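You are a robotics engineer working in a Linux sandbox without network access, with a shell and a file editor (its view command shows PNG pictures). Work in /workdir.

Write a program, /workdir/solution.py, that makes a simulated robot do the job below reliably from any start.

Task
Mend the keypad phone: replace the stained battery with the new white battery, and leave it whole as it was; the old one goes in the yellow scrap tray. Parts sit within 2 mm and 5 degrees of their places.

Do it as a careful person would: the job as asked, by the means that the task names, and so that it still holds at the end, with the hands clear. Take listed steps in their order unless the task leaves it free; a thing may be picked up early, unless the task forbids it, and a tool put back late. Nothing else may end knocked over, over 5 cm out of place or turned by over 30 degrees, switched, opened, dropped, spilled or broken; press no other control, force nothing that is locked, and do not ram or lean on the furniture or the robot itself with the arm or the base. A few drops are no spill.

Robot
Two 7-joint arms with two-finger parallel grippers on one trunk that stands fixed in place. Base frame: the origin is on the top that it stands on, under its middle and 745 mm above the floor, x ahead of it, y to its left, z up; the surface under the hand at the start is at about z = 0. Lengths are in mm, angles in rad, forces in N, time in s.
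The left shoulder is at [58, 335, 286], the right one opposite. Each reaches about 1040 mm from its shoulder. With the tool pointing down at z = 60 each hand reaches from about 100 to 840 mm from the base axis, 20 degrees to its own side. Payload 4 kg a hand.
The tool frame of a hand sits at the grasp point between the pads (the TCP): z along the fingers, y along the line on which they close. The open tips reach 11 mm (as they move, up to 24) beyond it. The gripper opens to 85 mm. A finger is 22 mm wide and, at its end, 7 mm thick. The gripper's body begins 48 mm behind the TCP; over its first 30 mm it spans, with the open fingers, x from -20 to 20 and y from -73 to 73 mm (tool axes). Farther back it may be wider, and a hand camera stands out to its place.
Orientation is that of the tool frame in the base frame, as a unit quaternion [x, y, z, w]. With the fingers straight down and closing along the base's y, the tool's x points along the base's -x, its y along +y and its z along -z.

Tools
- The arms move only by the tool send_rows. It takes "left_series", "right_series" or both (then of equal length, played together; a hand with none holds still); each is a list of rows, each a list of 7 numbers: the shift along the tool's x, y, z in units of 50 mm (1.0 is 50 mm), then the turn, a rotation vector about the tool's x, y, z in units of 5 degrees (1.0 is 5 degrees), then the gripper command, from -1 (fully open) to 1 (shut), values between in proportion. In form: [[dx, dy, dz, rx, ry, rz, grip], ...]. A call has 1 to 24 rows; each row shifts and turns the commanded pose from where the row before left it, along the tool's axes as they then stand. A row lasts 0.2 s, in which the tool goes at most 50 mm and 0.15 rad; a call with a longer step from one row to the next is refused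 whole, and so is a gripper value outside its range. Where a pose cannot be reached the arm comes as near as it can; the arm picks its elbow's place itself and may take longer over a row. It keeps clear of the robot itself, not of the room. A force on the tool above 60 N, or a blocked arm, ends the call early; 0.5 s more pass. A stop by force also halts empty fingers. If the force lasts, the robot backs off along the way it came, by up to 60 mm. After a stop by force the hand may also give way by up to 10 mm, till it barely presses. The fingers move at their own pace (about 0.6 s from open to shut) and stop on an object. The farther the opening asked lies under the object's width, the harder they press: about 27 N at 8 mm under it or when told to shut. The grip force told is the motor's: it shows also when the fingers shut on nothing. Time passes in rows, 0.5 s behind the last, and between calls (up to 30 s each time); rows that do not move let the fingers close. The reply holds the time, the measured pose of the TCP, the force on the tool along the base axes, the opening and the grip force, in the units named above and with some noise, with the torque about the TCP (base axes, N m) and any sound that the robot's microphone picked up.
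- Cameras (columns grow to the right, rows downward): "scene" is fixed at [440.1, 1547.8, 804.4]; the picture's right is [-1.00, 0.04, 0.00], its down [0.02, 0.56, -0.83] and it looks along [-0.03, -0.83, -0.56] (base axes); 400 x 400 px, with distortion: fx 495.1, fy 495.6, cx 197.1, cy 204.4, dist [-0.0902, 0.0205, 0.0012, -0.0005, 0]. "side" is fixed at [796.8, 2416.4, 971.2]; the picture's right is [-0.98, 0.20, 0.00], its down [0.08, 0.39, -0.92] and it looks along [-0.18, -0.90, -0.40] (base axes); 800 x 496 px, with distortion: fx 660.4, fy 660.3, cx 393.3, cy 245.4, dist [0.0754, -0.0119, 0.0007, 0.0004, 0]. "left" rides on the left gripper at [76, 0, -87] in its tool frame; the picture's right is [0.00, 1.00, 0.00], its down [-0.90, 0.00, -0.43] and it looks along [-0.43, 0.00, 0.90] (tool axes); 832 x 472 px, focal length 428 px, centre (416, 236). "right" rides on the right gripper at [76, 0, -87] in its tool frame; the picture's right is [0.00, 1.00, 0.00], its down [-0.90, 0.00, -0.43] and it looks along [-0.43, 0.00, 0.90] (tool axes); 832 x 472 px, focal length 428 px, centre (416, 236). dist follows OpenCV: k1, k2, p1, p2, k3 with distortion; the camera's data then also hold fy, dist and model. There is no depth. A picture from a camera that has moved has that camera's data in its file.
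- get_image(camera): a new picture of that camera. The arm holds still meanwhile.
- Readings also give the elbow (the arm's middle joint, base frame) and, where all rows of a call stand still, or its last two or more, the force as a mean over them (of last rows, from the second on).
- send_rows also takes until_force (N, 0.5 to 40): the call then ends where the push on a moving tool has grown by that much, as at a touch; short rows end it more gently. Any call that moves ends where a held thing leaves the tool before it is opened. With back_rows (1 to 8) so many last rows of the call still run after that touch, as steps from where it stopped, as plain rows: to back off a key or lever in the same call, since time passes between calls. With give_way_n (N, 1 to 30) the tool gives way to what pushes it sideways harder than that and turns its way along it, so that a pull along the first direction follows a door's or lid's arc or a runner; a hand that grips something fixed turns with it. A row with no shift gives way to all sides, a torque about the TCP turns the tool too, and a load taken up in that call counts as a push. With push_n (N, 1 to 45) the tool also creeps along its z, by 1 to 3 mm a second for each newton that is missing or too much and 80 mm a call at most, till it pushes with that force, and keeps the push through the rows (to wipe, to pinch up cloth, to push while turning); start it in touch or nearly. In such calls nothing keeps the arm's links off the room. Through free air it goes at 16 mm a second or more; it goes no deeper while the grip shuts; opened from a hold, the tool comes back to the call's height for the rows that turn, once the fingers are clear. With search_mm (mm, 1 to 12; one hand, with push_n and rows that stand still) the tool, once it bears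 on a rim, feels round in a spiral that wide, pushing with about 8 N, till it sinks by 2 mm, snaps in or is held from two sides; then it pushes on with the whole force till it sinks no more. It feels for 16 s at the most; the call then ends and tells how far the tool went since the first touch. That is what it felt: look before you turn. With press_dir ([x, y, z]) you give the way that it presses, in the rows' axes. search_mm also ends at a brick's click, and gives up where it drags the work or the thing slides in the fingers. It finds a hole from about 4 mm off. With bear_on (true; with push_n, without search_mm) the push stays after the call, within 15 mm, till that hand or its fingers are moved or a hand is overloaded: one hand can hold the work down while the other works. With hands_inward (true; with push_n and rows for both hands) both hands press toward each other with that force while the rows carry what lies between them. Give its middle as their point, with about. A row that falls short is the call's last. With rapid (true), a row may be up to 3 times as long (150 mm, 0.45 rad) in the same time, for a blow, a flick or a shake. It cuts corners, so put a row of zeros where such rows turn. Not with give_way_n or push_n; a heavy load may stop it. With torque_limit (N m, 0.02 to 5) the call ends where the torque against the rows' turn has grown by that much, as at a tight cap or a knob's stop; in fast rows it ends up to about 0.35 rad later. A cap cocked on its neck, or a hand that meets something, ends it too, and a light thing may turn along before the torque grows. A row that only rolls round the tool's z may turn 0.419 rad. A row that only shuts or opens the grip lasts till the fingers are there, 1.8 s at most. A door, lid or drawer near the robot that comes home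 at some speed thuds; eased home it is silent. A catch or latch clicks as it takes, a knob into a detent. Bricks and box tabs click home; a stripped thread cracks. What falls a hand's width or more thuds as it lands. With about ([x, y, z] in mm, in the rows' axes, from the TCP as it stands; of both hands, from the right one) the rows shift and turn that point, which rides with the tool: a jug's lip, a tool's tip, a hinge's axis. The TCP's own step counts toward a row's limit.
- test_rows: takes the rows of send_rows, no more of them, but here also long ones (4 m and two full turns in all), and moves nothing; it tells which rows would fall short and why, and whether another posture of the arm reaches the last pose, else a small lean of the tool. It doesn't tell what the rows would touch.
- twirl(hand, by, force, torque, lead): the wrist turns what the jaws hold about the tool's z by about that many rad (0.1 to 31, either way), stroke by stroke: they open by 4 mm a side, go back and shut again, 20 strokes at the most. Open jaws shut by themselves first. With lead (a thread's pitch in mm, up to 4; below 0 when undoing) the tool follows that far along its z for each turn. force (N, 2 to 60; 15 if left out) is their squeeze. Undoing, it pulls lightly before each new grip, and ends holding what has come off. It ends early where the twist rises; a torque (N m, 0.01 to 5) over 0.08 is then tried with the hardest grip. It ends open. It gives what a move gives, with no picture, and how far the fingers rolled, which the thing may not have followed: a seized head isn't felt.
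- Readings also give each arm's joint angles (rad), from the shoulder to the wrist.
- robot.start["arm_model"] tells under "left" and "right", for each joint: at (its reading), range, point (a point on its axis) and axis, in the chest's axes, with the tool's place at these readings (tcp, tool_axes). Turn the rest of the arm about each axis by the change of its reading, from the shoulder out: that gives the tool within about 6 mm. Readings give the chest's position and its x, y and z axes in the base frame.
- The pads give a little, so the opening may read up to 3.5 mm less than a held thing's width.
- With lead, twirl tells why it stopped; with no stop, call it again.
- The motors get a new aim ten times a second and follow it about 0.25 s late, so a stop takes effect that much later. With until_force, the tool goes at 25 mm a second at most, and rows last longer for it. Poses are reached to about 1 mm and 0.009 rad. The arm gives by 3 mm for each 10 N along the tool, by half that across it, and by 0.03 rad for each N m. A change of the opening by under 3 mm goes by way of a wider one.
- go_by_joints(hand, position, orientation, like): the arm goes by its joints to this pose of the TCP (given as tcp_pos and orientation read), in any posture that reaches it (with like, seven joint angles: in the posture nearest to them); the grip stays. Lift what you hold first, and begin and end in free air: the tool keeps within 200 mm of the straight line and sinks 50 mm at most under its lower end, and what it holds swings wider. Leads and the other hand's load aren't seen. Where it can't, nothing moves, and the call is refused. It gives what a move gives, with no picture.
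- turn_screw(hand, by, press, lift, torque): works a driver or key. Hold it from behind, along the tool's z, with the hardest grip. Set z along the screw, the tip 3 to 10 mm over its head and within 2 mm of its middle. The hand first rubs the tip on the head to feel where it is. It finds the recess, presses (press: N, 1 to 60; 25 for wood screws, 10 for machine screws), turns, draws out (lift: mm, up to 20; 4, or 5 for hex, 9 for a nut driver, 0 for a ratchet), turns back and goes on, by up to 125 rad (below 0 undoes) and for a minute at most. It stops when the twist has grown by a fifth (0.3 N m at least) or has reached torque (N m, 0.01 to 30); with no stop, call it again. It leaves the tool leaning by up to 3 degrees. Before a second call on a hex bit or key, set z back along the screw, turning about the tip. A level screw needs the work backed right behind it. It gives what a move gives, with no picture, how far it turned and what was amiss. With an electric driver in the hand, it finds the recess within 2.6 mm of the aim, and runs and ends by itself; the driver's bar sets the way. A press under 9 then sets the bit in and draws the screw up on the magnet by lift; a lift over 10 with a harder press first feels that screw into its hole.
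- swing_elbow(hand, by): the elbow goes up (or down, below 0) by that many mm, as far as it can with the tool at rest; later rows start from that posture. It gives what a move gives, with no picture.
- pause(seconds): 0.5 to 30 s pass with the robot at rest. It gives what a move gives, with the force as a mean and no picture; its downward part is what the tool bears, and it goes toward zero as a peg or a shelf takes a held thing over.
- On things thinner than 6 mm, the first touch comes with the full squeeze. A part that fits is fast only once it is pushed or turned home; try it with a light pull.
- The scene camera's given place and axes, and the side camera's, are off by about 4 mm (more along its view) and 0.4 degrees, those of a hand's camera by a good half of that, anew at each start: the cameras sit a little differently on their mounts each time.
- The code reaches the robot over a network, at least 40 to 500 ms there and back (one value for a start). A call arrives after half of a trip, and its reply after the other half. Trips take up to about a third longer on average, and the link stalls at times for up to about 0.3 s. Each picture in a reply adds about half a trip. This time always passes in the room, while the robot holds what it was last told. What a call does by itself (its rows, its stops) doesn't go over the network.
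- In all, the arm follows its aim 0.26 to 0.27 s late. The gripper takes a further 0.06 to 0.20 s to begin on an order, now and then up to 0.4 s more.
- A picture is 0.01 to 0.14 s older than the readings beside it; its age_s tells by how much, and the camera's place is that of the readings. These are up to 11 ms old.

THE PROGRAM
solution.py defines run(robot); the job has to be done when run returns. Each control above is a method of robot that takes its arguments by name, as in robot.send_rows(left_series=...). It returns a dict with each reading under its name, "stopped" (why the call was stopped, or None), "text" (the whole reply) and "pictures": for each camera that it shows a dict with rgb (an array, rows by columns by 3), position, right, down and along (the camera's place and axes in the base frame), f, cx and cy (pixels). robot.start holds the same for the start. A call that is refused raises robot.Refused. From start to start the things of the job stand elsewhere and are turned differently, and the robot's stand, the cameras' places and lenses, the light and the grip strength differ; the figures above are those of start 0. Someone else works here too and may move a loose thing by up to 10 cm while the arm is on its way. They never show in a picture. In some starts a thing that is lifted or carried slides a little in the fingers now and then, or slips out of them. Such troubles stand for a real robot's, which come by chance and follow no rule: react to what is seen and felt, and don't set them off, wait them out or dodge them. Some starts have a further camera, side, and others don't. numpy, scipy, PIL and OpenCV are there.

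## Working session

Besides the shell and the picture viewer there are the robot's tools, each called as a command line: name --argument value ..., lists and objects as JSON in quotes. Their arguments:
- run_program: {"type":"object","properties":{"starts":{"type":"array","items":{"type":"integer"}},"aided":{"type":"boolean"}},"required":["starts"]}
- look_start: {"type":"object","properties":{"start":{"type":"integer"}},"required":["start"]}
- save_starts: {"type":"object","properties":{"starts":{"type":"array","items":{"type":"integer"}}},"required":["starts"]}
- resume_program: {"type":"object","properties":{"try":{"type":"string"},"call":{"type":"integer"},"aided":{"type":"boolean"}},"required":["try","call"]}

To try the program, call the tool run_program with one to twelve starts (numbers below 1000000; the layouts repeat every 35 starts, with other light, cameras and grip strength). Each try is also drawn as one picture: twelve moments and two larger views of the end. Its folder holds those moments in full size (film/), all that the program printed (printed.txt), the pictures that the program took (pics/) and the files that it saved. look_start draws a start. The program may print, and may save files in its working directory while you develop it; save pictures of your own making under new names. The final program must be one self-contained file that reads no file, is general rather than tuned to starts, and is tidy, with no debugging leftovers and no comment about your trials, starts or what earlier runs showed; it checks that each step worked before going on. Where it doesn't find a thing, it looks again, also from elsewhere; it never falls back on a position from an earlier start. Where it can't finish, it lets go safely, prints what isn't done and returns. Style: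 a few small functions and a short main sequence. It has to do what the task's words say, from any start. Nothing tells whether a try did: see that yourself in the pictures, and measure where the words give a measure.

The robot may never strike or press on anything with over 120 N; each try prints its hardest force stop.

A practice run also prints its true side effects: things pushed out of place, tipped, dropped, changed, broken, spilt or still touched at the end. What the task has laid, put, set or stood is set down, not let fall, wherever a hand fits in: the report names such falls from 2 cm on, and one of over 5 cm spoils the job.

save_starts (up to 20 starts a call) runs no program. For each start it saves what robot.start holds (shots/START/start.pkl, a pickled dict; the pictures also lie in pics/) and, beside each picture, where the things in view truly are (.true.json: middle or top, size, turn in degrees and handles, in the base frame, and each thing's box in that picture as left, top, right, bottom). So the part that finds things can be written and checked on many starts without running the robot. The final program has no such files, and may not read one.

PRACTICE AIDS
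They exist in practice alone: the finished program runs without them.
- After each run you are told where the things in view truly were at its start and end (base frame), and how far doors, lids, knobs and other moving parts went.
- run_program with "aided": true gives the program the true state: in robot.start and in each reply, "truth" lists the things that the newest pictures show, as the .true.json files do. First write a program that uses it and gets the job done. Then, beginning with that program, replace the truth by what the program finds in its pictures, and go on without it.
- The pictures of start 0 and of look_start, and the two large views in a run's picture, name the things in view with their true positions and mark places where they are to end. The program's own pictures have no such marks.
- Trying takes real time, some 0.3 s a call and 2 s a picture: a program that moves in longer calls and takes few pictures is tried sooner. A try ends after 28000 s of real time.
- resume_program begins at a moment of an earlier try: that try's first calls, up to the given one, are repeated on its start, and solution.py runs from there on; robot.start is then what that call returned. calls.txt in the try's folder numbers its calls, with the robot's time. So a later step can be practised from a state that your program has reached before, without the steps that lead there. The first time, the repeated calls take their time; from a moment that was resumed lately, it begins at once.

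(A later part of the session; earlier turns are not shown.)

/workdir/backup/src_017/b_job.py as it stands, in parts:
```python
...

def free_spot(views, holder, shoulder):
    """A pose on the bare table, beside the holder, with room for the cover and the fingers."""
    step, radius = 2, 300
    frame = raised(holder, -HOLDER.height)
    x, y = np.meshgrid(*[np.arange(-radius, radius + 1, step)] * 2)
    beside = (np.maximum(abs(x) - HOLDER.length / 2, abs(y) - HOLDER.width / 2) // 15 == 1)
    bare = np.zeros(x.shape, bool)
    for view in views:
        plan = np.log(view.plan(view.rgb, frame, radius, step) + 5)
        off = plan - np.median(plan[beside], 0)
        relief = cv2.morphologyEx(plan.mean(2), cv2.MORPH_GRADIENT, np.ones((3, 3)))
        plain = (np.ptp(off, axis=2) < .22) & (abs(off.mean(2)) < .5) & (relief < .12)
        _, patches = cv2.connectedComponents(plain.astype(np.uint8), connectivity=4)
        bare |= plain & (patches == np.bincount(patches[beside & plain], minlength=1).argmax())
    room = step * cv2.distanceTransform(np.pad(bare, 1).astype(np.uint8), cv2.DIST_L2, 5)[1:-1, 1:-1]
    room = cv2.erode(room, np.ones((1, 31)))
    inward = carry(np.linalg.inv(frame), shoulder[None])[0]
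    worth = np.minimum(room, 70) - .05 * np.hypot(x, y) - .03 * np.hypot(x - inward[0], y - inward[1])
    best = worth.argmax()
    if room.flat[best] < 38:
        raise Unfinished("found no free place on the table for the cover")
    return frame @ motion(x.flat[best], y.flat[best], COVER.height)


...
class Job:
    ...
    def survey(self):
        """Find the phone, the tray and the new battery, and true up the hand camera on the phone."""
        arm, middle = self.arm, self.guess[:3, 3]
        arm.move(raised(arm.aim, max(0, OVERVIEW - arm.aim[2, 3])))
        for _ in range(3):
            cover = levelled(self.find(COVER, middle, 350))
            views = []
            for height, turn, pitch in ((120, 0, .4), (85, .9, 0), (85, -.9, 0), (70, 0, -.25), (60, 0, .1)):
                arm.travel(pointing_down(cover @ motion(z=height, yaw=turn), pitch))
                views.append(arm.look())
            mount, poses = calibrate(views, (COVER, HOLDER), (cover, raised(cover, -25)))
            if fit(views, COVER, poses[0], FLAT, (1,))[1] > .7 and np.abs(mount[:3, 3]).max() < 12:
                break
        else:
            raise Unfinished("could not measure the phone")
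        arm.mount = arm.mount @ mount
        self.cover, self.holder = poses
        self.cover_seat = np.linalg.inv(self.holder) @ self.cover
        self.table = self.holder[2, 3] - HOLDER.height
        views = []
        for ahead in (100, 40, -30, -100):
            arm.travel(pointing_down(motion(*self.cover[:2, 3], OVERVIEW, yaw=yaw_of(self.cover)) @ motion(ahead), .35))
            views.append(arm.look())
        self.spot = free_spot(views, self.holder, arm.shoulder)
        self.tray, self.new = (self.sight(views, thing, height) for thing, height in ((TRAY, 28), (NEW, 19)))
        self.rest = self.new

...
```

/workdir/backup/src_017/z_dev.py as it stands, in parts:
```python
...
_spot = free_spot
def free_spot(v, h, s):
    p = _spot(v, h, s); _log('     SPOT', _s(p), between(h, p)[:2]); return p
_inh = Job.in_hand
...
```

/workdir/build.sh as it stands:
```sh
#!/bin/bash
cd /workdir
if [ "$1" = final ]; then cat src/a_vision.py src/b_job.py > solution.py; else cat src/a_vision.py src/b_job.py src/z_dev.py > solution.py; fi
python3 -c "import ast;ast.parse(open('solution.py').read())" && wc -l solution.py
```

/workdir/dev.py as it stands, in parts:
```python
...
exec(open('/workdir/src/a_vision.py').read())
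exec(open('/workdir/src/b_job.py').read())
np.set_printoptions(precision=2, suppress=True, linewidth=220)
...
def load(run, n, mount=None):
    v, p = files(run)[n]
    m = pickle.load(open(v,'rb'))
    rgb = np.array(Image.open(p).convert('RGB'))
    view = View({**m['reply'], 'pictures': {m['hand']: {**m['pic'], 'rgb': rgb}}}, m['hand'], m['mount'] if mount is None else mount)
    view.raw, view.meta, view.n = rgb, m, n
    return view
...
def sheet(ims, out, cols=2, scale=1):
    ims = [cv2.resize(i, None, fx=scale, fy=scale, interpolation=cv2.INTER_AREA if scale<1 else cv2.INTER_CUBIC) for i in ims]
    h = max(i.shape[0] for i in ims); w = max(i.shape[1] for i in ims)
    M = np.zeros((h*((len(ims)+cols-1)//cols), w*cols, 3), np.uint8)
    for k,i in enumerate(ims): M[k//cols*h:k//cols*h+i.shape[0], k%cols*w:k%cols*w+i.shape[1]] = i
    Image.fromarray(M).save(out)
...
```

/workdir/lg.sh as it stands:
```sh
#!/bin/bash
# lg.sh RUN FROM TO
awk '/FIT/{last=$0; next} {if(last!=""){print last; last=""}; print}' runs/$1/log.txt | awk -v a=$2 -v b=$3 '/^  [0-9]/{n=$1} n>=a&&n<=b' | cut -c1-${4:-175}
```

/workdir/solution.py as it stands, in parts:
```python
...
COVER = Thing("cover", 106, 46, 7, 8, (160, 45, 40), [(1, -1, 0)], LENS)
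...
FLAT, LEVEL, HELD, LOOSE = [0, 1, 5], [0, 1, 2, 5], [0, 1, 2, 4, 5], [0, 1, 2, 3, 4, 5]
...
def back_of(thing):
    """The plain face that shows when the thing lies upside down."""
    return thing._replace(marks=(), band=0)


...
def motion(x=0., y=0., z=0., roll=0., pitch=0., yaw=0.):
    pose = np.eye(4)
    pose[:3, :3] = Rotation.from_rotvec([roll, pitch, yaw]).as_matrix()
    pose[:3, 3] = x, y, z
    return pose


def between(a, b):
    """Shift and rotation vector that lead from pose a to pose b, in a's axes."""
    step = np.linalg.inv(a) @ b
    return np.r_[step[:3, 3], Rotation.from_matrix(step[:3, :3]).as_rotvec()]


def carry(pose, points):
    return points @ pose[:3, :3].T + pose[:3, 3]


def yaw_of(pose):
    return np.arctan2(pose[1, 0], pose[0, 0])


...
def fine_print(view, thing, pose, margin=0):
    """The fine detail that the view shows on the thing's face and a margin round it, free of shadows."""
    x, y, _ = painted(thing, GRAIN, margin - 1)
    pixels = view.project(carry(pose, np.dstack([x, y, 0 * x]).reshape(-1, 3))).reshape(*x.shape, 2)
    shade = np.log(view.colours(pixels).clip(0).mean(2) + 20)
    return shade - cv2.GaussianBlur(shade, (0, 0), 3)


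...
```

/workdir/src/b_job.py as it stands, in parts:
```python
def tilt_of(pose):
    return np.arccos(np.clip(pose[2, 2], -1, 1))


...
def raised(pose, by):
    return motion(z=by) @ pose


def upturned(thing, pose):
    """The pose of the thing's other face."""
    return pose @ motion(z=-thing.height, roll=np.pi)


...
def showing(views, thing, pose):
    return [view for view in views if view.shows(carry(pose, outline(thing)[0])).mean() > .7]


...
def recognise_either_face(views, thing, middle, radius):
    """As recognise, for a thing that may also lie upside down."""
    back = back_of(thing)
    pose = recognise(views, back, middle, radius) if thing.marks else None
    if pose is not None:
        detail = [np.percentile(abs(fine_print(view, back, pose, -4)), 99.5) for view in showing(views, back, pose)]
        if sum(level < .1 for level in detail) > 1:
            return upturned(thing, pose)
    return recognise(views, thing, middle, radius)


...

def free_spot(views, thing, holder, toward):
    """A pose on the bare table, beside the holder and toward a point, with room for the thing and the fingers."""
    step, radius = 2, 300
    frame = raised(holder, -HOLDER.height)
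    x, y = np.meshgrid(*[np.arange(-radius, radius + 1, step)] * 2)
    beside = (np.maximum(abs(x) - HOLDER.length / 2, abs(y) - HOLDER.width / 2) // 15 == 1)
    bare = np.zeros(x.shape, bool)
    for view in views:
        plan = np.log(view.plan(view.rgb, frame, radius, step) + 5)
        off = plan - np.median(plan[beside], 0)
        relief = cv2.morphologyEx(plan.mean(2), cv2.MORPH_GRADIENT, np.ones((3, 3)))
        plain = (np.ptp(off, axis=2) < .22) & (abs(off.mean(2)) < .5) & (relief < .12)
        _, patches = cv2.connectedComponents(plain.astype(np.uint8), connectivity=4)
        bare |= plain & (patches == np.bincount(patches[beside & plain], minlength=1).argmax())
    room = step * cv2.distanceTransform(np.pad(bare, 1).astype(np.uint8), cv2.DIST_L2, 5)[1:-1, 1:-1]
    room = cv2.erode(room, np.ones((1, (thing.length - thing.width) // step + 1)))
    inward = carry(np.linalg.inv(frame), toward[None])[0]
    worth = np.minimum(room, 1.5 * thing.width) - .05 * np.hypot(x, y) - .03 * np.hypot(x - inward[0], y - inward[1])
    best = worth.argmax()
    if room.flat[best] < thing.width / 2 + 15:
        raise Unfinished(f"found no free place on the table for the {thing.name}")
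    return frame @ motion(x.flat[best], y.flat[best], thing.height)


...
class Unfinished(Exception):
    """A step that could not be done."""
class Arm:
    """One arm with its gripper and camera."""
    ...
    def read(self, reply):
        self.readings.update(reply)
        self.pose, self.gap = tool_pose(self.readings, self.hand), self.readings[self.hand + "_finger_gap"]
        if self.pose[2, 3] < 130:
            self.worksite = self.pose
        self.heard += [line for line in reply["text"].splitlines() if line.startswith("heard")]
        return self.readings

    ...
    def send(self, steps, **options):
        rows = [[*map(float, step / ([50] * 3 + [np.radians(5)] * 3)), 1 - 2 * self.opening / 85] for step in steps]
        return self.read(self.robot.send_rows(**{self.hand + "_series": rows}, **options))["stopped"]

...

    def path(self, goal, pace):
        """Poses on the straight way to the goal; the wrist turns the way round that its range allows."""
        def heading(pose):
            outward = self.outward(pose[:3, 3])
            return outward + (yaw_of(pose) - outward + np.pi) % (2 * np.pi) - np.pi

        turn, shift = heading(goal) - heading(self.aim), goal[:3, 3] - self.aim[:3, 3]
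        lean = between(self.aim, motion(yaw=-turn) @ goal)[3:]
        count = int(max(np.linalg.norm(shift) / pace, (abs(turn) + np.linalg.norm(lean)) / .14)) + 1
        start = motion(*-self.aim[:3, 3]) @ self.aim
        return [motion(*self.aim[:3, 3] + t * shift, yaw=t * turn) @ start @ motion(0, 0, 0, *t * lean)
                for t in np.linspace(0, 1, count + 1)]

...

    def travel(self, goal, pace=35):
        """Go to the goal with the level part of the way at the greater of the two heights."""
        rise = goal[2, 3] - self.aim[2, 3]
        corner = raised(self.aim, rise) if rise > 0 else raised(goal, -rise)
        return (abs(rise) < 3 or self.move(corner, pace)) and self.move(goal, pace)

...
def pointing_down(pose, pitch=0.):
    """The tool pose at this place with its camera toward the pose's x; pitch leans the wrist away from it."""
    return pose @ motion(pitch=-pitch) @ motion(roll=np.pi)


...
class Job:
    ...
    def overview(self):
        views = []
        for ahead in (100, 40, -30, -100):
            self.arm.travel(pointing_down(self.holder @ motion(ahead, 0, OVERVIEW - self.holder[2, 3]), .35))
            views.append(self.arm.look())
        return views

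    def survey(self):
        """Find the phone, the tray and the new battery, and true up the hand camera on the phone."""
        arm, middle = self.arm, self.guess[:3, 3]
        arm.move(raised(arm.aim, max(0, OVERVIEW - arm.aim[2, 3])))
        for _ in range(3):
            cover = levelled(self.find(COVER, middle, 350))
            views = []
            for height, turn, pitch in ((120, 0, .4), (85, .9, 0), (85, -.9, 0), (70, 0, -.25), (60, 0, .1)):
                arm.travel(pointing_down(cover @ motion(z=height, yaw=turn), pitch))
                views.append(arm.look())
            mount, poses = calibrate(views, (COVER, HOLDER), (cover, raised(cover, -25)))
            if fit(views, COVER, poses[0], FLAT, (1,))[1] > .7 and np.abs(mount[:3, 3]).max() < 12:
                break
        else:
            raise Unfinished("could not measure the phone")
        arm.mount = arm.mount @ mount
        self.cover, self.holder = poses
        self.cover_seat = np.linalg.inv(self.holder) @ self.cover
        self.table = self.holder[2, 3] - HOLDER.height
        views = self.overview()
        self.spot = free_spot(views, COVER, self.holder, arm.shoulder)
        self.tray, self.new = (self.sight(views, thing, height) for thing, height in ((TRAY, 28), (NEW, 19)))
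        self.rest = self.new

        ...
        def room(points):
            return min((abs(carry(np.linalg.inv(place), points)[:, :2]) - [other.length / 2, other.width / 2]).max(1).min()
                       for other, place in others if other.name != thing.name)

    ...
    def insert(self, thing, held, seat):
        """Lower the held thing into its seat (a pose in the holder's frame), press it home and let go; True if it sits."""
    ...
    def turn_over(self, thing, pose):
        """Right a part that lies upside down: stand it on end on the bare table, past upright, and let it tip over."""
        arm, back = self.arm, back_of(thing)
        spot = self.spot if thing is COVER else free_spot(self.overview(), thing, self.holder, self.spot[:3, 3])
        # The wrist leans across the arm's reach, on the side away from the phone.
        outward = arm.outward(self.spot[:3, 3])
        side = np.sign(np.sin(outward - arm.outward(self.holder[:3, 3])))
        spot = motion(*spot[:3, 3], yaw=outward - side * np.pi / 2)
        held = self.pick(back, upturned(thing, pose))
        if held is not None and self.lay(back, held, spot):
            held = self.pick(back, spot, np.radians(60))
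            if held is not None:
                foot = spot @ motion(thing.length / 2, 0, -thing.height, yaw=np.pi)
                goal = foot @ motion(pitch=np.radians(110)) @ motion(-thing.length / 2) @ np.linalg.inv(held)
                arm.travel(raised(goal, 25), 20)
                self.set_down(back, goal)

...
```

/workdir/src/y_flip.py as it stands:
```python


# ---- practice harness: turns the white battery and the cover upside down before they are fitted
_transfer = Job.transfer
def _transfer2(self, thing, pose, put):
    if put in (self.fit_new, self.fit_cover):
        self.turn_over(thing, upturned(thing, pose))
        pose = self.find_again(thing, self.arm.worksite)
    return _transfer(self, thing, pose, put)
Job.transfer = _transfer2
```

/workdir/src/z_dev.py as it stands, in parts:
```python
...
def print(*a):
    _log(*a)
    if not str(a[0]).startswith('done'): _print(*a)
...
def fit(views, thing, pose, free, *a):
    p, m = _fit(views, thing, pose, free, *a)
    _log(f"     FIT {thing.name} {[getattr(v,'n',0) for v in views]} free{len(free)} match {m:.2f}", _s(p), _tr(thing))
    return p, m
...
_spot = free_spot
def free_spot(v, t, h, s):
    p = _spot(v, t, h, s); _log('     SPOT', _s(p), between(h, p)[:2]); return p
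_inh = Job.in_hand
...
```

```bash
cd /workdir && python3 - <<'E'
b=open('src/b_job.py').read()
def rep(old,new,n=1):
    global b
    assert b.count(old)==n, (old, b.count(old))
    b=b.replace(old,new)
rep('''def free_spot(views, thing, holder, toward):
    """A pose on the bare table, beside the holder and toward a point, with room for the thing and the fingers."""''','''def free_spot(views, holder, shoulder):
    """A pose on the bare table, beside the holder, with room for the cover and the fingers."""''')
rep('''    room = cv2.erode(room, np.ones((1, (thing.length - thing.width) // step + 1)))
    inward = carry(np.linalg.inv(frame), toward[None])[0]
    worth = np.minimum(room, 1.5 * thing.width) - .05''','''    room = cv2.erode(room, np.ones((1, 31)))
    inward = carry(np.linalg.inv(frame), shoulder[None])[0]
    worth = np.minimum(room, 70) - .05''')
rep('''    if room.flat[best] < thing.width / 2 + 15:
        raise Unfinished(f"found no free place on the table for the {thing.name}")
    return frame @ motion(x.flat[best], y.flat[best], thing.height)''','''    if room.flat[best] < 38:
        raise Unfinished("found no free place on the table for the cover")
    return frame @ motion(x.flat[best], y.flat[best], COVER.height)''')
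rep("free_spot(views, COVER, self.holder, arm.shoulder)","free_spot(views, self.holder, arm.shoulder)")
i=b.index('    def path('); j=b.index('    def travel(')
b=b[:i]+'''    def attitude(self, pose):
        """Place, swing away from pointing down, and heading, which the wrist keeps within half a turn of outward."""
        swing = np.cross([0, 0, -1], pose[:3, 2]) / np.sinc(1 - tilt_of(pose) / np.pi)
        outward = self.outward(pose[:3, 3])
        heading = yaw_of(motion(0, 0, 0, *-swing) @ pose) - outward
        return np.r_[pose[:3, 3], swing[:2], outward + (heading + np.pi) % (2 * np.pi) - np.pi]

    def path(self, goal, pace):
        start, end = self.attitude(self.aim), self.attitude(goal)
        shift, swing, turn = map(np.linalg.norm, np.split(end - start, [3, 5]))
        count = int(max(shift / pace, (swing + turn) / .14)) + 1
        return [pointing_down(motion(*stage[:5]) @ motion(yaw=stage[5])) for stage in np.linspace(start, end, count + 1)]

    def move(self, goal, pace=35, **options):
        """Go straight to the goal at pace mm a row, or as near as the arm can; False if it was stopped on the way."""
        path = self.path(goal, pace)
        for first in range(0, len(path) - 1, 24):
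            part = path[first:first + 25]
            stopped = self.send([between(a, b) for a, b in zip(part, part[1:])], **options)
            if stopped or np.linalg.norm(between(part[-1], self.pose) * [1, 1, 1, 150, 150, 150]) > 8:
                self.aim = self.pose
                return not stopped
        # The joints stick a little; after a slow move, the next one makes up half of what is left.
        self.aim = goal @ motion(*between(goal, self.pose) / 2) if pace < 5 else goal
        return True

'''+b[j:]
rep('''        detail = [np.percentile(abs(fine_print(view, back, pose, -4)), 99.5) for view in showing(views, back, pose)]
        if sum(level < .1 for level in detail) > 1:
            return upturned(thing, pose)
''','''        plain = [view for view in showing(views, back, pose) if np.percentile(abs(fine_print(view, back, pose, -4)), 99.5) < .1]
        if len(plain) > 1 and fit(plain, back, pose, FLAT, (1,))[1] > .85:
            return upturned(thing, pose)
''')
rep('''        """Right a part that lies upside down: stand it on end on the bare table, past upright, and let it tip over."""
        arm, back = self.arm, back_of(thing)
        spot = self.spot if thing is COVER else free_spot(self.overview(), thing, self.holder, self.spot[:3, 3])
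''','''        """Right a part that lies upside down: stand it on end in the cover's place, past upright, and let it tip over."""
        arm, back = self.arm, back_of(thing)
        spot = self.spot if thing is COVER else raised(self.cover, thing.height)
''')
rep("motion(thing.length / 2, 0, -thing.height, yaw=np.pi)","motion(thing.length / 2 - 9, 0, -thing.height, yaw=np.pi)")
open('src/b_job.py','w').write(b)
z=open('src/z_dev.py').read()
z=z.replace('''def free_spot(v, t, h, s):
    p = _spot(v, t, h, s);''','''def free_spot(v, h, s):
    p = _spot(v, h, s);''')
open('src/z_dev.py','w').write(z)
E
cat > /tmp/tp.py <<'E'
import sys; sys.path.insert(0,'/workdir')
from dev import *
a=Arm.__new__(Arm); a.shoulder=np.array([58.,335,286])
rng=np.random.default_rng(0); worst=0; err=0
for i in range(300):
    P=[pointing_down(motion(*rng.uniform([300,300,20],[600,700,300]))@motion(roll=rng.uniform(-.7,.7))@motion(yaw=rng.uniform(-3.1,3.1)), rng.uniform(-.7,.7)) for _ in range(2)]
    if i==0: P[0]=pointing_down(motion(400,400,100))
    a.aim=P[0]; p=a.path(P[1],35)
    err=max(err,abs(p[0]-P[0]).max(),abs(p[-1]-P[1]).max())
    worst=max(worst,max(np.linalg.norm(between(x,y)[3:]) for x,y in zip(p,p[1:])))
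print(err,worst)
E
python3 /tmp/tp.py; ./build.sh && cat src/y_flip.py >> solution.py
```

```text
1.3322676295501878e-15 0.13743744031874264
878 solution.py
```

run_program --starts '[4,1,21,6]' --aided true

```text
start 4: the program ran to its end; ended at 425 s after 280 calls; force stops 0; side effects: none; picture: runs/019_start4/film.png
truly, at the start (base frame, mm): white battery middle [596.0, 654.0, 16.0], turned -114.0 degrees; keypad phone middle [463.0, 520.0, 30.0], turned -135.0 degrees; red battery cover middle [463.0, 520.0, 35.0], turned -135.0 degrees; yellow scrap tray top [325.0, 396.0, 4.0], turned -135.0 degrees; iron phone holder middle [463.0, 520.0, 15.0], turned -135.0 degrees; scrap tray middle [325.0, 396.0, 14.0], turned -135.0 degrees; battery leaflet middle [604.0, 278.0, 133.0], turned -137.0 degrees; battery rest middle [596.0, 654.0, 7.0], turned -114.0 degrees
truly, at the end (base frame, mm): white battery middle [457.0, 513.0, 34.0], turned -135.0 degrees; keypad phone middle [463.0, 520.0, 30.0], turned -135.0 degrees; red battery cover middle [463.0, 520.0, 35.0], turned -135.0 degrees; stained battery middle [324.0, 396.0, 7.0], turned -135.0 degrees; yellow scrap tray top [325.0, 396.0, 4.0], turned -135.0 degrees; iron phone holder middle [463.0, 520.0, 15.0], turned -135.0 degrees; scrap tray middle [325.0, 396.0, 14.0], turned -135.0 degrees; battery rest middle [596.0, 654.0, 7.0], turned -114.0 degrees; battery leaflet middle [604.0, 278.0, 133.0], turned -137.0 degrees; small yellow plug middle [771.0, 769.0, 4.0], turned -135.0 degrees

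start 1: the program ran to its end; ended at 545 s after 287 calls; force stops 0; side effects: none; picture: runs/019_start1/film.png
truly, at the start (base frame, mm): white battery middle [773.0, -441.0, 16.0], turned 132.0 degrees; keypad phone middle [625.0, -428.0, 30.0], turned 135.0 degrees; red battery cover middle [625.0, -428.0, 35.0], turned 135.0 degrees; yellow scrap tray top [502.0, -290.0, 4.0], turned 135.0 degrees; battery leaflet middle [452.0, -606.0, 133.0], turned 119.0 degrees; scrap tray middle [502.0, -290.0, 14.0], turned 135.0 degrees; iron phone holder middle [625.0, -428.0, 15.0], turned 135.0 degrees
truly, at the end (base frame, mm): white battery middle [619.0, -422.0, 34.0], turned 135.0 degrees; keypad phone middle [625.0, -428.0, 30.0], turned 135.0 degrees; red battery cover middle [625.0, -428.0, 35.0], turned 136.0 degrees; stained battery middle [502.0, -290.0, 7.0], turned 135.0 degrees; yellow scrap tray top [502.0, -290.0, 4.0], turned 135.0 degrees; iron phone holder middle [625.0, -428.0, 15.0], turned 135.0 degrees; battery rest middle [773.0, -441.0, 7.0], turned 132.0 degrees; scrap tray middle [502.0, -290.0, 14.0], turned 135.0 degrees; battery leaflet middle [452.0, -606.0, 133.0], turned 119.0 degrees; small yellow plug middle [875.0, -736.0, 4.0], turned 135.0 degrees

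start 21: the program ran to its end; ended at 307 s after 211 calls; force stops 0; side effects: none; picture: runs/019_start21/film.png
truly, at the start (base frame, mm): white battery middle [435.0, 680.0, 16.0], turned -174.0 degrees; keypad phone middle [463.0, 520.0, 30.0], turned -135.0 degrees; red battery cover middle [463.0, 520.0, 35.0], turned -135.0 degrees; yellow scrap tray top [325.0, 396.0, 4.0], turned -135.0 degrees; battery rest middle [435.0, 680.0, 7.0], turned -174.0 degrees; iron phone holder middle [463.0, 520.0, 15.0], turned -135.0 degrees; scrap tray middle [325.0, 396.0, 14.0], turned -135.0 degrees; battery leaflet middle [642.0, 357.0, 133.0], turned -117.0 degrees
truly, at the end (base frame, mm): white battery middle [457.0, 514.0, 34.0], turned -135.0 degrees; keypad phone middle [463.0, 520.0, 30.0], turned -135.0 degrees; red battery cover middle [463.0, 520.0, 35.0], turned -135.0 degrees; stained battery middle [325.0, 397.0, 7.0], turned -135.0 degrees; yellow scrap tray top [325.0, 396.0, 4.0], turned -135.0 degrees; iron phone holder middle [463.0, 520.0, 15.0], turned -135.0 degrees; battery rest middle [435.0, 680.0, 7.0], turned -174.0 degrees; scrap tray middle [325.0, 396.0, 14.0], turned -135.0 degrees; battery leaflet middle [642.0, 357.0, 133.0], turned -117.0 degrees; small yellow plug middle [771.0, 769.0, 4.0], turned -135.0 degrees

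start 6: the program ran to its end; ended at 464 s after 237 calls; force stops 0; side effects: none; picture: runs/019_start6/film.png
truly, at the start (base frame, mm): white battery middle [813.0, -454.0, 16.0], turned 125.0 degrees; keypad phone middle [626.0, -428.0, 30.0], turned 135.0 degrees; red battery cover middle [626.0, -428.0, 35.0], turned 135.0 degrees; yellow scrap tray top [502.0, -290.0, 4.0], turned 135.0 degrees; battery leaflet middle [457.0, -624.0, 133.0], turned 115.0 degrees; scrap tray middle [502.0, -290.0, 14.0], turned 135.0 degrees; iron phone holder middle [626.0, -428.0, 15.0], turned 135.0 degrees
truly, at the end (base frame, mm): white battery middle [620.0, -421.0, 34.0], turned 135.0 degrees; keypad phone middle [626.0, -428.0, 30.0], turned 135.0 degrees; red battery cover middle [626.0, -428.0, 35.0], turned 135.0 degrees; stained battery middle [502.0, -290.0, 7.0], turned 135.0 degrees; yellow scrap tray top [502.0, -290.0, 4.0], turned 135.0 degrees; iron phone holder middle [626.0, -428.0, 15.0], turned 135.0 degrees; scrap tray middle [502.0, -290.0, 14.0], turned 135.0 degrees; battery rest middle [813.0, -454.0, 7.0], turned 125.0 degrees; battery leaflet middle [410.0, -663.0, 133.0], turned 129.0 degrees; small yellow plug middle [875.0, -736.0, 4.0], turned 135.0 degrees
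```

```bash
cd /workdir && python3 scan.py 019
```

```text
1 | | | 103:TIPPED 105:AGAIN 109:UPSIDEDOWN-w 130:stopped in row 6 (left hand): the arm was blocked (arm near the other arm); the commanded  142:TIPPED 144:AGAIN 162:in-w | 203:TIPPED 205:AGAIN 209:UPSIDEDOWN-c 216:AGAIN 222:UPSIDEDOWN-c 255:TIPPED 257:AGAIN 277:in-c | [287]
4 | | | 98:TIPPED 100:AGAIN 104:UPSIDEDOWN-w 137:TIPPED 139:AGAIN 158:in-w | 204:TIPPED 206:AGAIN 210:UPSIDEDOWN-c 247:TIPPED 249:AGAIN 270:in-c | [280]
6 | 43:LOST | | 112:DRAG 113:stopped in row 5 (right hand): the arm was blocked (upper arm on something outside); the c 116:AGAIN 136:in-w 141:in-w | 199:DRAG 203:AGAIN 222:in-c 227:in-c | [237]
21 | | | 94:TOUCH-pick 104:TIPPED 106:AGAIN 110:UPSIDEDOWN-w 143:TIPPED 145:AGAIN 166:in-w | 181:AGAIN 201:in-c | [211]
```

```bash
cd /workdir && ./lg.sh 019_start6 76 120 260; echo; ./lg.sh 019_start1 126 133 330
```

```text
  76 t131.9 open_to<lift<pick<turn_over n1 806.8 -444.6 38.1 -0.3 -14.0 -55.1 f 1 gap 34.2 
  77 t133.5 feel<lift<pick<turn_over n4 807.6 -444.1 44.6 -0.3 -14.0 -55.1 f 1 gap 34.2 
  78 t135.0 lift<pick<turn_over n3 805.6 -444.6 71.8 -0.3 -14.1 -55.1 f 1 gap 34.2 
  79 t137.8 travel<bring<lay<turn_over n10 672.3 -311.8 73.4 0.1 -14.2 -88.5 f 2 gap 34.2 
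  80 t140.1 feel<set_down<lay<turn_over n8 674.0 -311.5 39.6 -0.1 -14.1 -88.4 f 0 gap 34.2 
  81 t142.6 feel<set_down<lay<turn_over n11 673.9 -311.5 32.3 -0.1 -14.0 -88.7 f 1 gap 34.2 ['stopped in row 8 TOUCH']
  82 t144.2 open_to<let_go<set_down<lay<turn_over n1 673.8 -311.5 32.2 -0.1 -14.0 -88.7 f 1 gap 45.7 
  83 t145.6 let_go<set_down<lay<turn_over n3 672.6 -312.2 71.3 0.0 -14.1 -88.7 f 1 gap 45.7 
  84 t147.0 open_to<pick<turn_over n1 672.6 -312.1 70.9 -0.1 -14.0 -88.7 f 1 gap 48.2 
  85 t148.0 travel<close_in<pick<turn_over n1 673.7 -310.7 77.5 -0.1 -14.0 -88.7 f 1 gap 48.2 
  86 t151.9 travel<close_in<pick<turn_over n6 674.3 -301.9 79.2 -0.2 -41.1 -88.5 f 0 gap 48.2 
  87 LOOK close_in<pick<turn_over 
     FIT white battery [87] free4 match 1.00 [673.97 -322.36 12.63 0.00 0.00 -88.70] TRUE [674.0, -323.0, 10.0] 91.0 0
  88 t155.3 feel<close_in<pick<turn_over n9 674.3 -300.5 71.1 -0.1 -45.3 -88.3 f 0 gap 48.2 
  89 LOOK close_in<pick<turn_over 
     FIT white battery [87, 89] free4 match 1.00 [673.98 -322.52 12.51 0.00 0.00 -88.64] TRUE [674.0, -323.0, 10.0] 91.0 0
  90 t160.1 feel<close_in<pick<turn_over n18 674.3 -300.6 71.2 -0.1 -45.3 -88.3 f 0 gap 48.2 
  91 t165.7 feel<settle<close_in<pick<turn_over n24 674.4 -300.6 71.2 -0.1 -45.3 -88.3 f 1 gap 48.2 
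  92 t171.3 feel<settle<close_in<pick<turn_over n24 674.3 -300.6 71.2 -0.1 -45.3 -88.3 f 2 gap 48.2 
  93 t176.9 feel<settle<close_in<pick<turn_over n24 674.3 -300.6 71.2 -0.1 -45.3 -88.3 f 1 gap 48.2 
  94 t182.5 feel<settle<close_in<pick<turn_over n24 674.3 -300.6 71.2 -0.1 -45.3 -88.3 f 1 gap 48.2 
  95 t188.1 feel<settle<close_in<pick<turn_over n24 674.3 -300.6 71.2 -0.1 -45.3 -88.3 f 1 gap 48.2 
  96 LOOK close_in<pick<turn_over 
     FIT white battery [96] free4 match 1.00 [673.97 -322.66 12.28 0.00 0.00 -88.62] TRUE [674.0, -323.0, 10.0] 91.0 0
  97 t189.7 open_to<pick<turn_over n1 674.4 -300.6 71.2 -0.1 -45.3 -88.3 f 0 gap 40.9 
  98 t190.7 travel<close_in<pick<turn_over n1 672.8 -301.2 79.1 -0.1 -45.3 -88.3 f 1 gap 41.1 
  99 t191.7 travel<close_in<pick<turn_over n2 672.9 -301.0 79.1 -0.1 -45.3 -88.3 f 1 gap 41.1 
  100 LOOK close_in<pick<turn_over 
     FIT white battery [100] free4 match 0.98 [674.13 -322.49 12.44 0.00 0.00 -88.73] TRUE [674.0, -323.0, 10.0] 91.0 0
  101 t193.2 feel<close_in<pick<turn_over n9 672.9 -301.0 79.1 -0.1 -45.3 -88.3 f 1 gap 41.1 
  102 LOOK close_in<pick<turn_over 
     FIT white battery [100, 102] free4 match 0.98 [674.13 -322.49 12.41 0.00 0.00 -88.72] TRUE [674.0, -323.0, 10.0] 91.0 0
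  103 t197.4 feel<close_in<pick<turn_over n21 672.9 -301.0 79.1 -0.1 -45.3 -88.3 f 1 gap 41.1 
  104 t203.0 feel<settle<close_in<pick<turn_over n24 672.9 -301.0 79.1 -0.1 -45.3 -88.3 f 2 gap 41.1 
  105 t208.6 feel<settle<close_in<pick<turn_over n24 672.9 -301.0 79.1 -0.1 -45.3 -88.3 f 0 gap 41.1 
  106 t214.2 feel<settle<close_in<pick<turn_over n24 672.9 -301.0 79.1 -0.1 -45.3 -88.3 f 1 gap 41.1 
  107 t219.8 feel<settle<close_in<pick<turn_over n24 672.9 -301.0 79.1 -0.1 -45.3 -88.3 f 1 gap 41.1 
  108 t225.4 feel<settle<close_in<pick<turn_over n24 672.9 -301.0 79.1 -0.1 -45.3 -88.3 f 0 gap 41.1 
  109 LOOK close_in<pick<turn_over 
     FIT white battery [109] free4 match 0.98 [674.12 -322.49 12.36 0.00 0.00 -88.71] TRUE [674.0, -323.0, 10.0] 91.0 0
  110 t227.8 travel<drag_clear<pick<turn_over n6 675.9 -320.4 83.7 0.4 -0.2 -88.5 f 1 gap 41.0 ['the right upper arm leant on something, up to 28 N']
  111 t228.8 travel<drag_clear<pick<turn_over n1 676.7 -319.2 66.4 0.7 -0.4 -88.4 f 2 gap 41.0 ['the right upper arm leant on something, up to 50 N', 'hardest press of base, trunk or arm so far: 50 N']
  112 t230.2 open_to<drag_clear<pick<turn_over n1 676.9 -320.8 66.2 0.6 -0.4 -88.7 f 1 gap 0.0 ['the right upper arm leant on something, up to 50 N', 'hardest press of base, trunk or arm so far: 50 N']
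  113 t232.8 feel<drag_clear<pick<turn_over n17 679.3 -319.8 65.1 1.4 -0.9 -88.4 f 2 gap 0.0 ['the right upper arm leant on something, up to 61 N', 'hardest press of base, trunk or arm so far: 61 N', 'stopped in row 5 (right hand): the arm was blocked (upper a
  114 t238.4 drag_clear<pick<turn_over n24 664.9 -265.8 30.9 1.5 -0.9 -88.4 f 5 gap 0.0 ['hardest press of base, trunk or arm so far: 61 N']
  115 t240.0 drag_clear<pick<turn_over n4 663.8 -265.0 58.5 1.5 -0.9 -88.4 f 1 gap 0.0 ['hardest press of base, trunk or arm so far: 61 N']
  116 t241.6 travel<find<find_again n4 663.8 -265.7 168.1 1.4 -0.9 -88.4 f 1 gap 0.0 ['hardest press of base, trunk or arm so far: 61 N']
  117 t243.9 travel<find<find_again n7 663.1 -264.2 168.2 -0.1 -2.7 -38.9 f 1 gap 0.0 ['hardest press of base, trunk or arm so far: 61 N']
  118 LOOK find<find_again 
  119 t247.5 travel<find<find_again n12 663.5 -265.4 168.2 0.0 -2.6 52.4 f 1 gap 0.0 ['hardest press of base, trunk or arm so far: 61 N']
  120 LOOK find<find_again 
     FIT white battery [118, 120] free4 match 1.00 [672.37 -315.45 12.66 0.00 0.00 -88.49] TRUE [672.0, -315.0, 10.0] 91.0 0
     FOUND white battery [672.37 -315.45 12.66 0.00 0.00 -88.49] TRUE [672.0, -315.0, 10.0] 91.0 0

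  126 t239.1 open_to<pick<turn_over n1 680.7 -315.7 71.5 0.0 -0.0 -88.4 f 1 gap 48.1 
  127 t240.2 travel<close_in<pick<turn_over n1 681.1 -315.7 79.3 0.0 -0.0 -88.4 f 1 gap 48.1 
  128 t243.5 travel<close_in<pick<turn_over n8 679.8 -287.3 78.4 -0.4 -59.9 -88.0 f 1 gap 48.1 
  129 LOOK close_in<pick<turn_over 
     FIT white battery [129] free4 match 1.00 [680.55 -316.52 10.35 0.00 0.00 -88.43] TRUE [680.0, -316.0, 10.0] -88.0 180
  130 t246.2 feel<close_in<pick<turn_over n9 680.1 -287.7 63.3 -0.3 -59.9 -88.3 f 0 gap 48.1 ['stopped in row 6 (left hand): the arm was blocked (arm near the other arm); the commanded pose is now the measured one']
  131 t251.9 feel<settle<close_in<pick<turn_over n24 681.6 -288.4 27.3 -0.5 -60.0 -88.0 f 4 gap 48.1 
  132 t253.0 feel<settle<close_in<pick<turn_over n1 681.4 -288.4 27.2 -0.2 -60.0 -88.2 f 4 gap 48.1 
  133 t254.1 feel<settle<close_in<pick<turn_over n1 680.4 -288.6 26.9 -0.2 -60.0 -88.2 f 5 gap 48.1 
```

View /workdir/runs/019_start6/film.png

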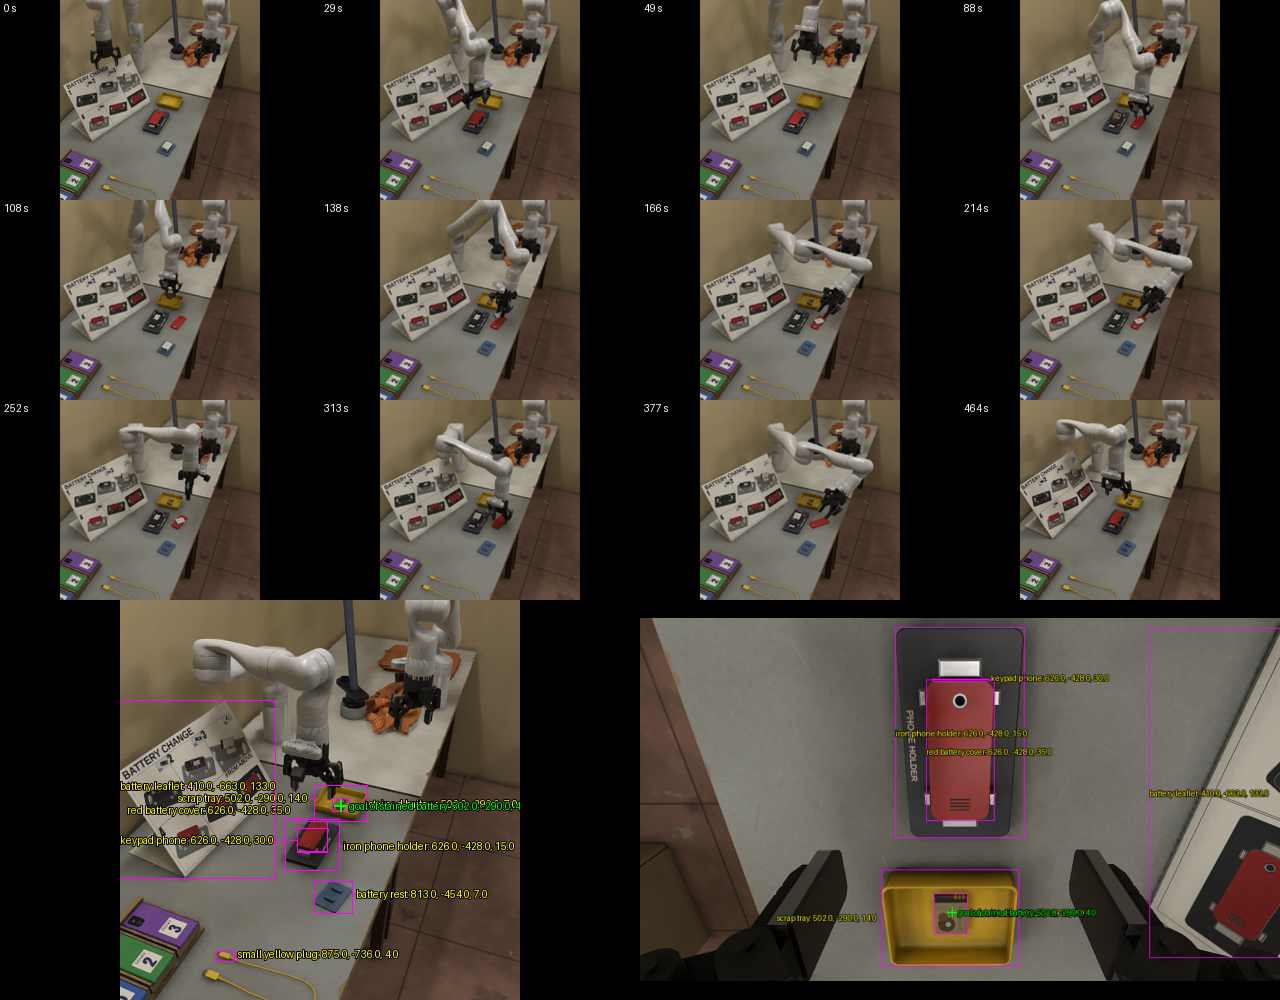

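```bash
cd /workdir && python3 - <<'E'
import pickle,glob,numpy as np
for s in (0,1,6,4,21):
    st=pickle.load(open(f'shots/{s}/start.pkl','rb')); print(s, st['left_tcp_pos'], st['right_tcp_pos'])
for d in ['017_start36','017_start41','017_start38','019_start1','019_start6','019_start4','016_start33','016_start29']:
    out=[]
    for f in sorted(glob.glob(f'runs/{d}/v*.pkl')):
        m=pickle.load(open(f,'rb')); e=m['reply'].get(m['hand']+'_elbow')
        out.append(f"{f[-7:-4]}:{e[2]:.0f}")
    print(d,' '.join(out))
E
```

```text
0 [383.5, 571.7, 343.4] [369.6, 71.1, 220.2]
1 [375.7, -12.8, 264.6] [412.1, -629.6, 291.4]
6 [535.4, -96.4, 249.4] [436.9, -612.7, 285.3]
4 [427.7, 489.8, 302.5] [373.9, 41.7, 280.6]
21 [414.6, 621.5, 264.4] [375.7, 19.3, 341.5]
017_start36 003:696 005:659 008:630 011:576 013:571 016:521 019:585 022:619 024:649 026:673 028:690 032:576 034:561 036:552 045:522 049:580 051:566 054:558 059:628 064:623 065:623 069:454 071:430 074:416 079:575 080:575 088:583 092:525 096:591 099:614 103:427 105:398 107:395 112:528 113:528 121:543
017_start41 003:692 005:657 008:637 011:573 013:584 016:520 019:588 022:621 024:647 026:675 028:690 032:575 034:556 036:554 045:524 049:581 051:565 053:556 058:626 063:626 064:626 068:451 070:427 074:416 079:600 080:600 088:611 092:530 094:514 097:505 102:562 103:562 111:574
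017_start38 003:705 005:700 008:684 011:644 013:644 016:604 019:649 022:683 024:700 026:703 028:704 032:638 034:622 036:618 045:649 049:642 051:628 053:618 058:676 063:673 064:673 068:606 070:591 072:581 077:632 078:632 086:641 090:654 092:635 095:626 100:626 101:626 109:636
019_start1 003:693 005:650 008:635 011:566 013:584 016:514 019:581 022:620 024:649 026:674 028:690 032:572 034:555 036:551 045:521 049:573 051:561 056:558 061:626 066:621 067:621 071:452 073:441 078:424 090:381 092:350 095:342 107:560 109:536 113:479 115:462 117:456 129:384 134:340 146:562 148:535 152:482 154:469 156:460 161:557 162:557 170:570 174:521 176:505 178:496 190:381 192:352 195:339 207:562 209:536 213:478 215:461 218:561 220:537 222:554 226:483 228:467 230:457 242:380 244:355 247:341 259:560 261:538 265:476 267:460 271:454 276:553 277:553 285:563
019_start6 003:692 005:652 008:640 011:568 013:585 016:518 019:583 022:617 024:654 026:675 028:689 032:570 034:558 038:551 046:536 050:578 052:560 054:554 059:628 064:625 065:625 069:448 071:430 075:412 087:427 089:327 096:327 100:333 102:333 109:333 118:433 120:403 124:393 126:376 130:366 135:380 136:380 141:380 149:401 153:387 155:366 162:362 174:391 176:390 183:311 187:319 189:319 196:319 205:408 207:398 211:371 213:352 216:345 221:367 222:367 227:364 235:387
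019_start4 003:707 005:696 008:682 011:643 013:650 016:605 019:643 022:686 024:697 026:706 028:706 032:638 034:620 036:616 045:642 049:638 051:624 055:617 060:675 065:673 066:673 070:523 072:504 074:500 086:459 088:428 090:419 102:685 104:686 108:648 110:628 112:624 124:383 126:354 129:347 141:677 143:686 147:654 149:635 152:627 157:622 158:622 166:631 170:644 172:625 176:615 188:336 190:306 196:299 208:672 210:685 214:647 216:631 221:623 233:309 235:282 239:270 251:665 253:683 257:643 259:626 264:620 269:605 270:605 278:619
016_start33 003:705 005:698 008:680 011:629 013:647 016:599 019:641 022:682 024:694 026:706 028:705 032:635 034:613 036:612 044:686 047:701 051:584 053:574 055:566 063:695 066:707 070:628 074:691 077:706 080:705 084:647 086:630 088:619 097:628 101:611 103:593 105:586 113:678 116:684 117:684 120:689 123:633 125:680 127:684 129:637 131:679 135:569 137:586 139:584 146:648 149:662 150:662 153:664 156:626 158:670 160:681 162:636 164:683 168:607 170:593 172:587 177:642 182:643 183:643 187:544 189:529 192:519 200:626 203:641 207:559 209:555 213:547 218:578 219:578 227:589 231:621 233:606 235:599 243:674 246:684 249:686 253:611 255:594 257:587 262:572 263:572 271:584
016_start29 003:706 005:701 008:687 011:647 013:642 016:606 019:649 022:683 024:702 026:705 028:703 032:642 034:625 036:617 044:684 047:703 051:613 053:599 057:595 066:642 070:639 072:625 075:619 083:691 086:708 089:704 090:704 093:635 095:681 097:637 099:640 101:684 105:639 107:652 110:639 118:676 121:675 125:615 127:624 130:599 135:646 140:642 141:642 145:471 147:450 150:448 158:578 161:597 165:534 167:513 172:512 177:585 178:585 186:591 190:610 192:591 194:584 202:658 205:670 209:588 211:569 214:570 219:594 221:570 224:571 235:666 238:678 242:594 244:580 247:569 252:594 254:575 257:573 267:669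 270:689 274:603 276:584 278:572 283:574 284:574 292:590
```

```bash
cd /workdir && python3 - <<'E'
import pickle,numpy as np
from dev import sheet
ims=[]
for s in (6,1,0,21):
    st=pickle.load(open(f'shots/{s}/start.pkl','rb'))
    ims.append(np.array(st['pictures']['scene']['rgb'],np.uint8))
sheet(ims,'v1.png',4,1.0)
r=[]
for s in range(35):
    st=pickle.load(open(f'shots/{s}/start.pkl','rb'))
    h='left' if s in (1,6) else 'right'
    r.append((s,*np.round(st[h+'_tcp_pos']).astype(int).tolist()))
print(r)
E
```

```text
[(0, 370, 71, 220), (1, 376, -13, 265), (2, 371, 65, 220), (3, 374, 39, 289), (4, 374, 42, 281), (5, 376, 3, 249), (6, 535, -96, 249), (7, 369, 72, 350), (8, 376, 20, 242), (9, 375, 28, 253), (10, 376, 6, 350), (11, 452, 85, 242), (12, 372, 54, 270), (13, 371, 63, 251), (14, 372, 52, 297), (15, 374, 38, 302), (16, 375, 38, 292), (17, 374, 38, 263), (18, 373, 47, 308), (19, 376, 8, 248), (20, 375, 34, 280), (21, 376, 19, 342), (22, 375, 33, 274), (23, 376, 5, 316), (24, 376, 0, 332), (25, 376, 3, 339), (26, 372, 53, 295), (27, 373, 48, 266), (28, 371, 60, 333), (29, 374, 38, 291), (30, 376, 9, 245), (31, 451, 91, 294), (32, 376, 16, 310), (33, 376, 17, 343), (34, 376, 7, 304)]
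```

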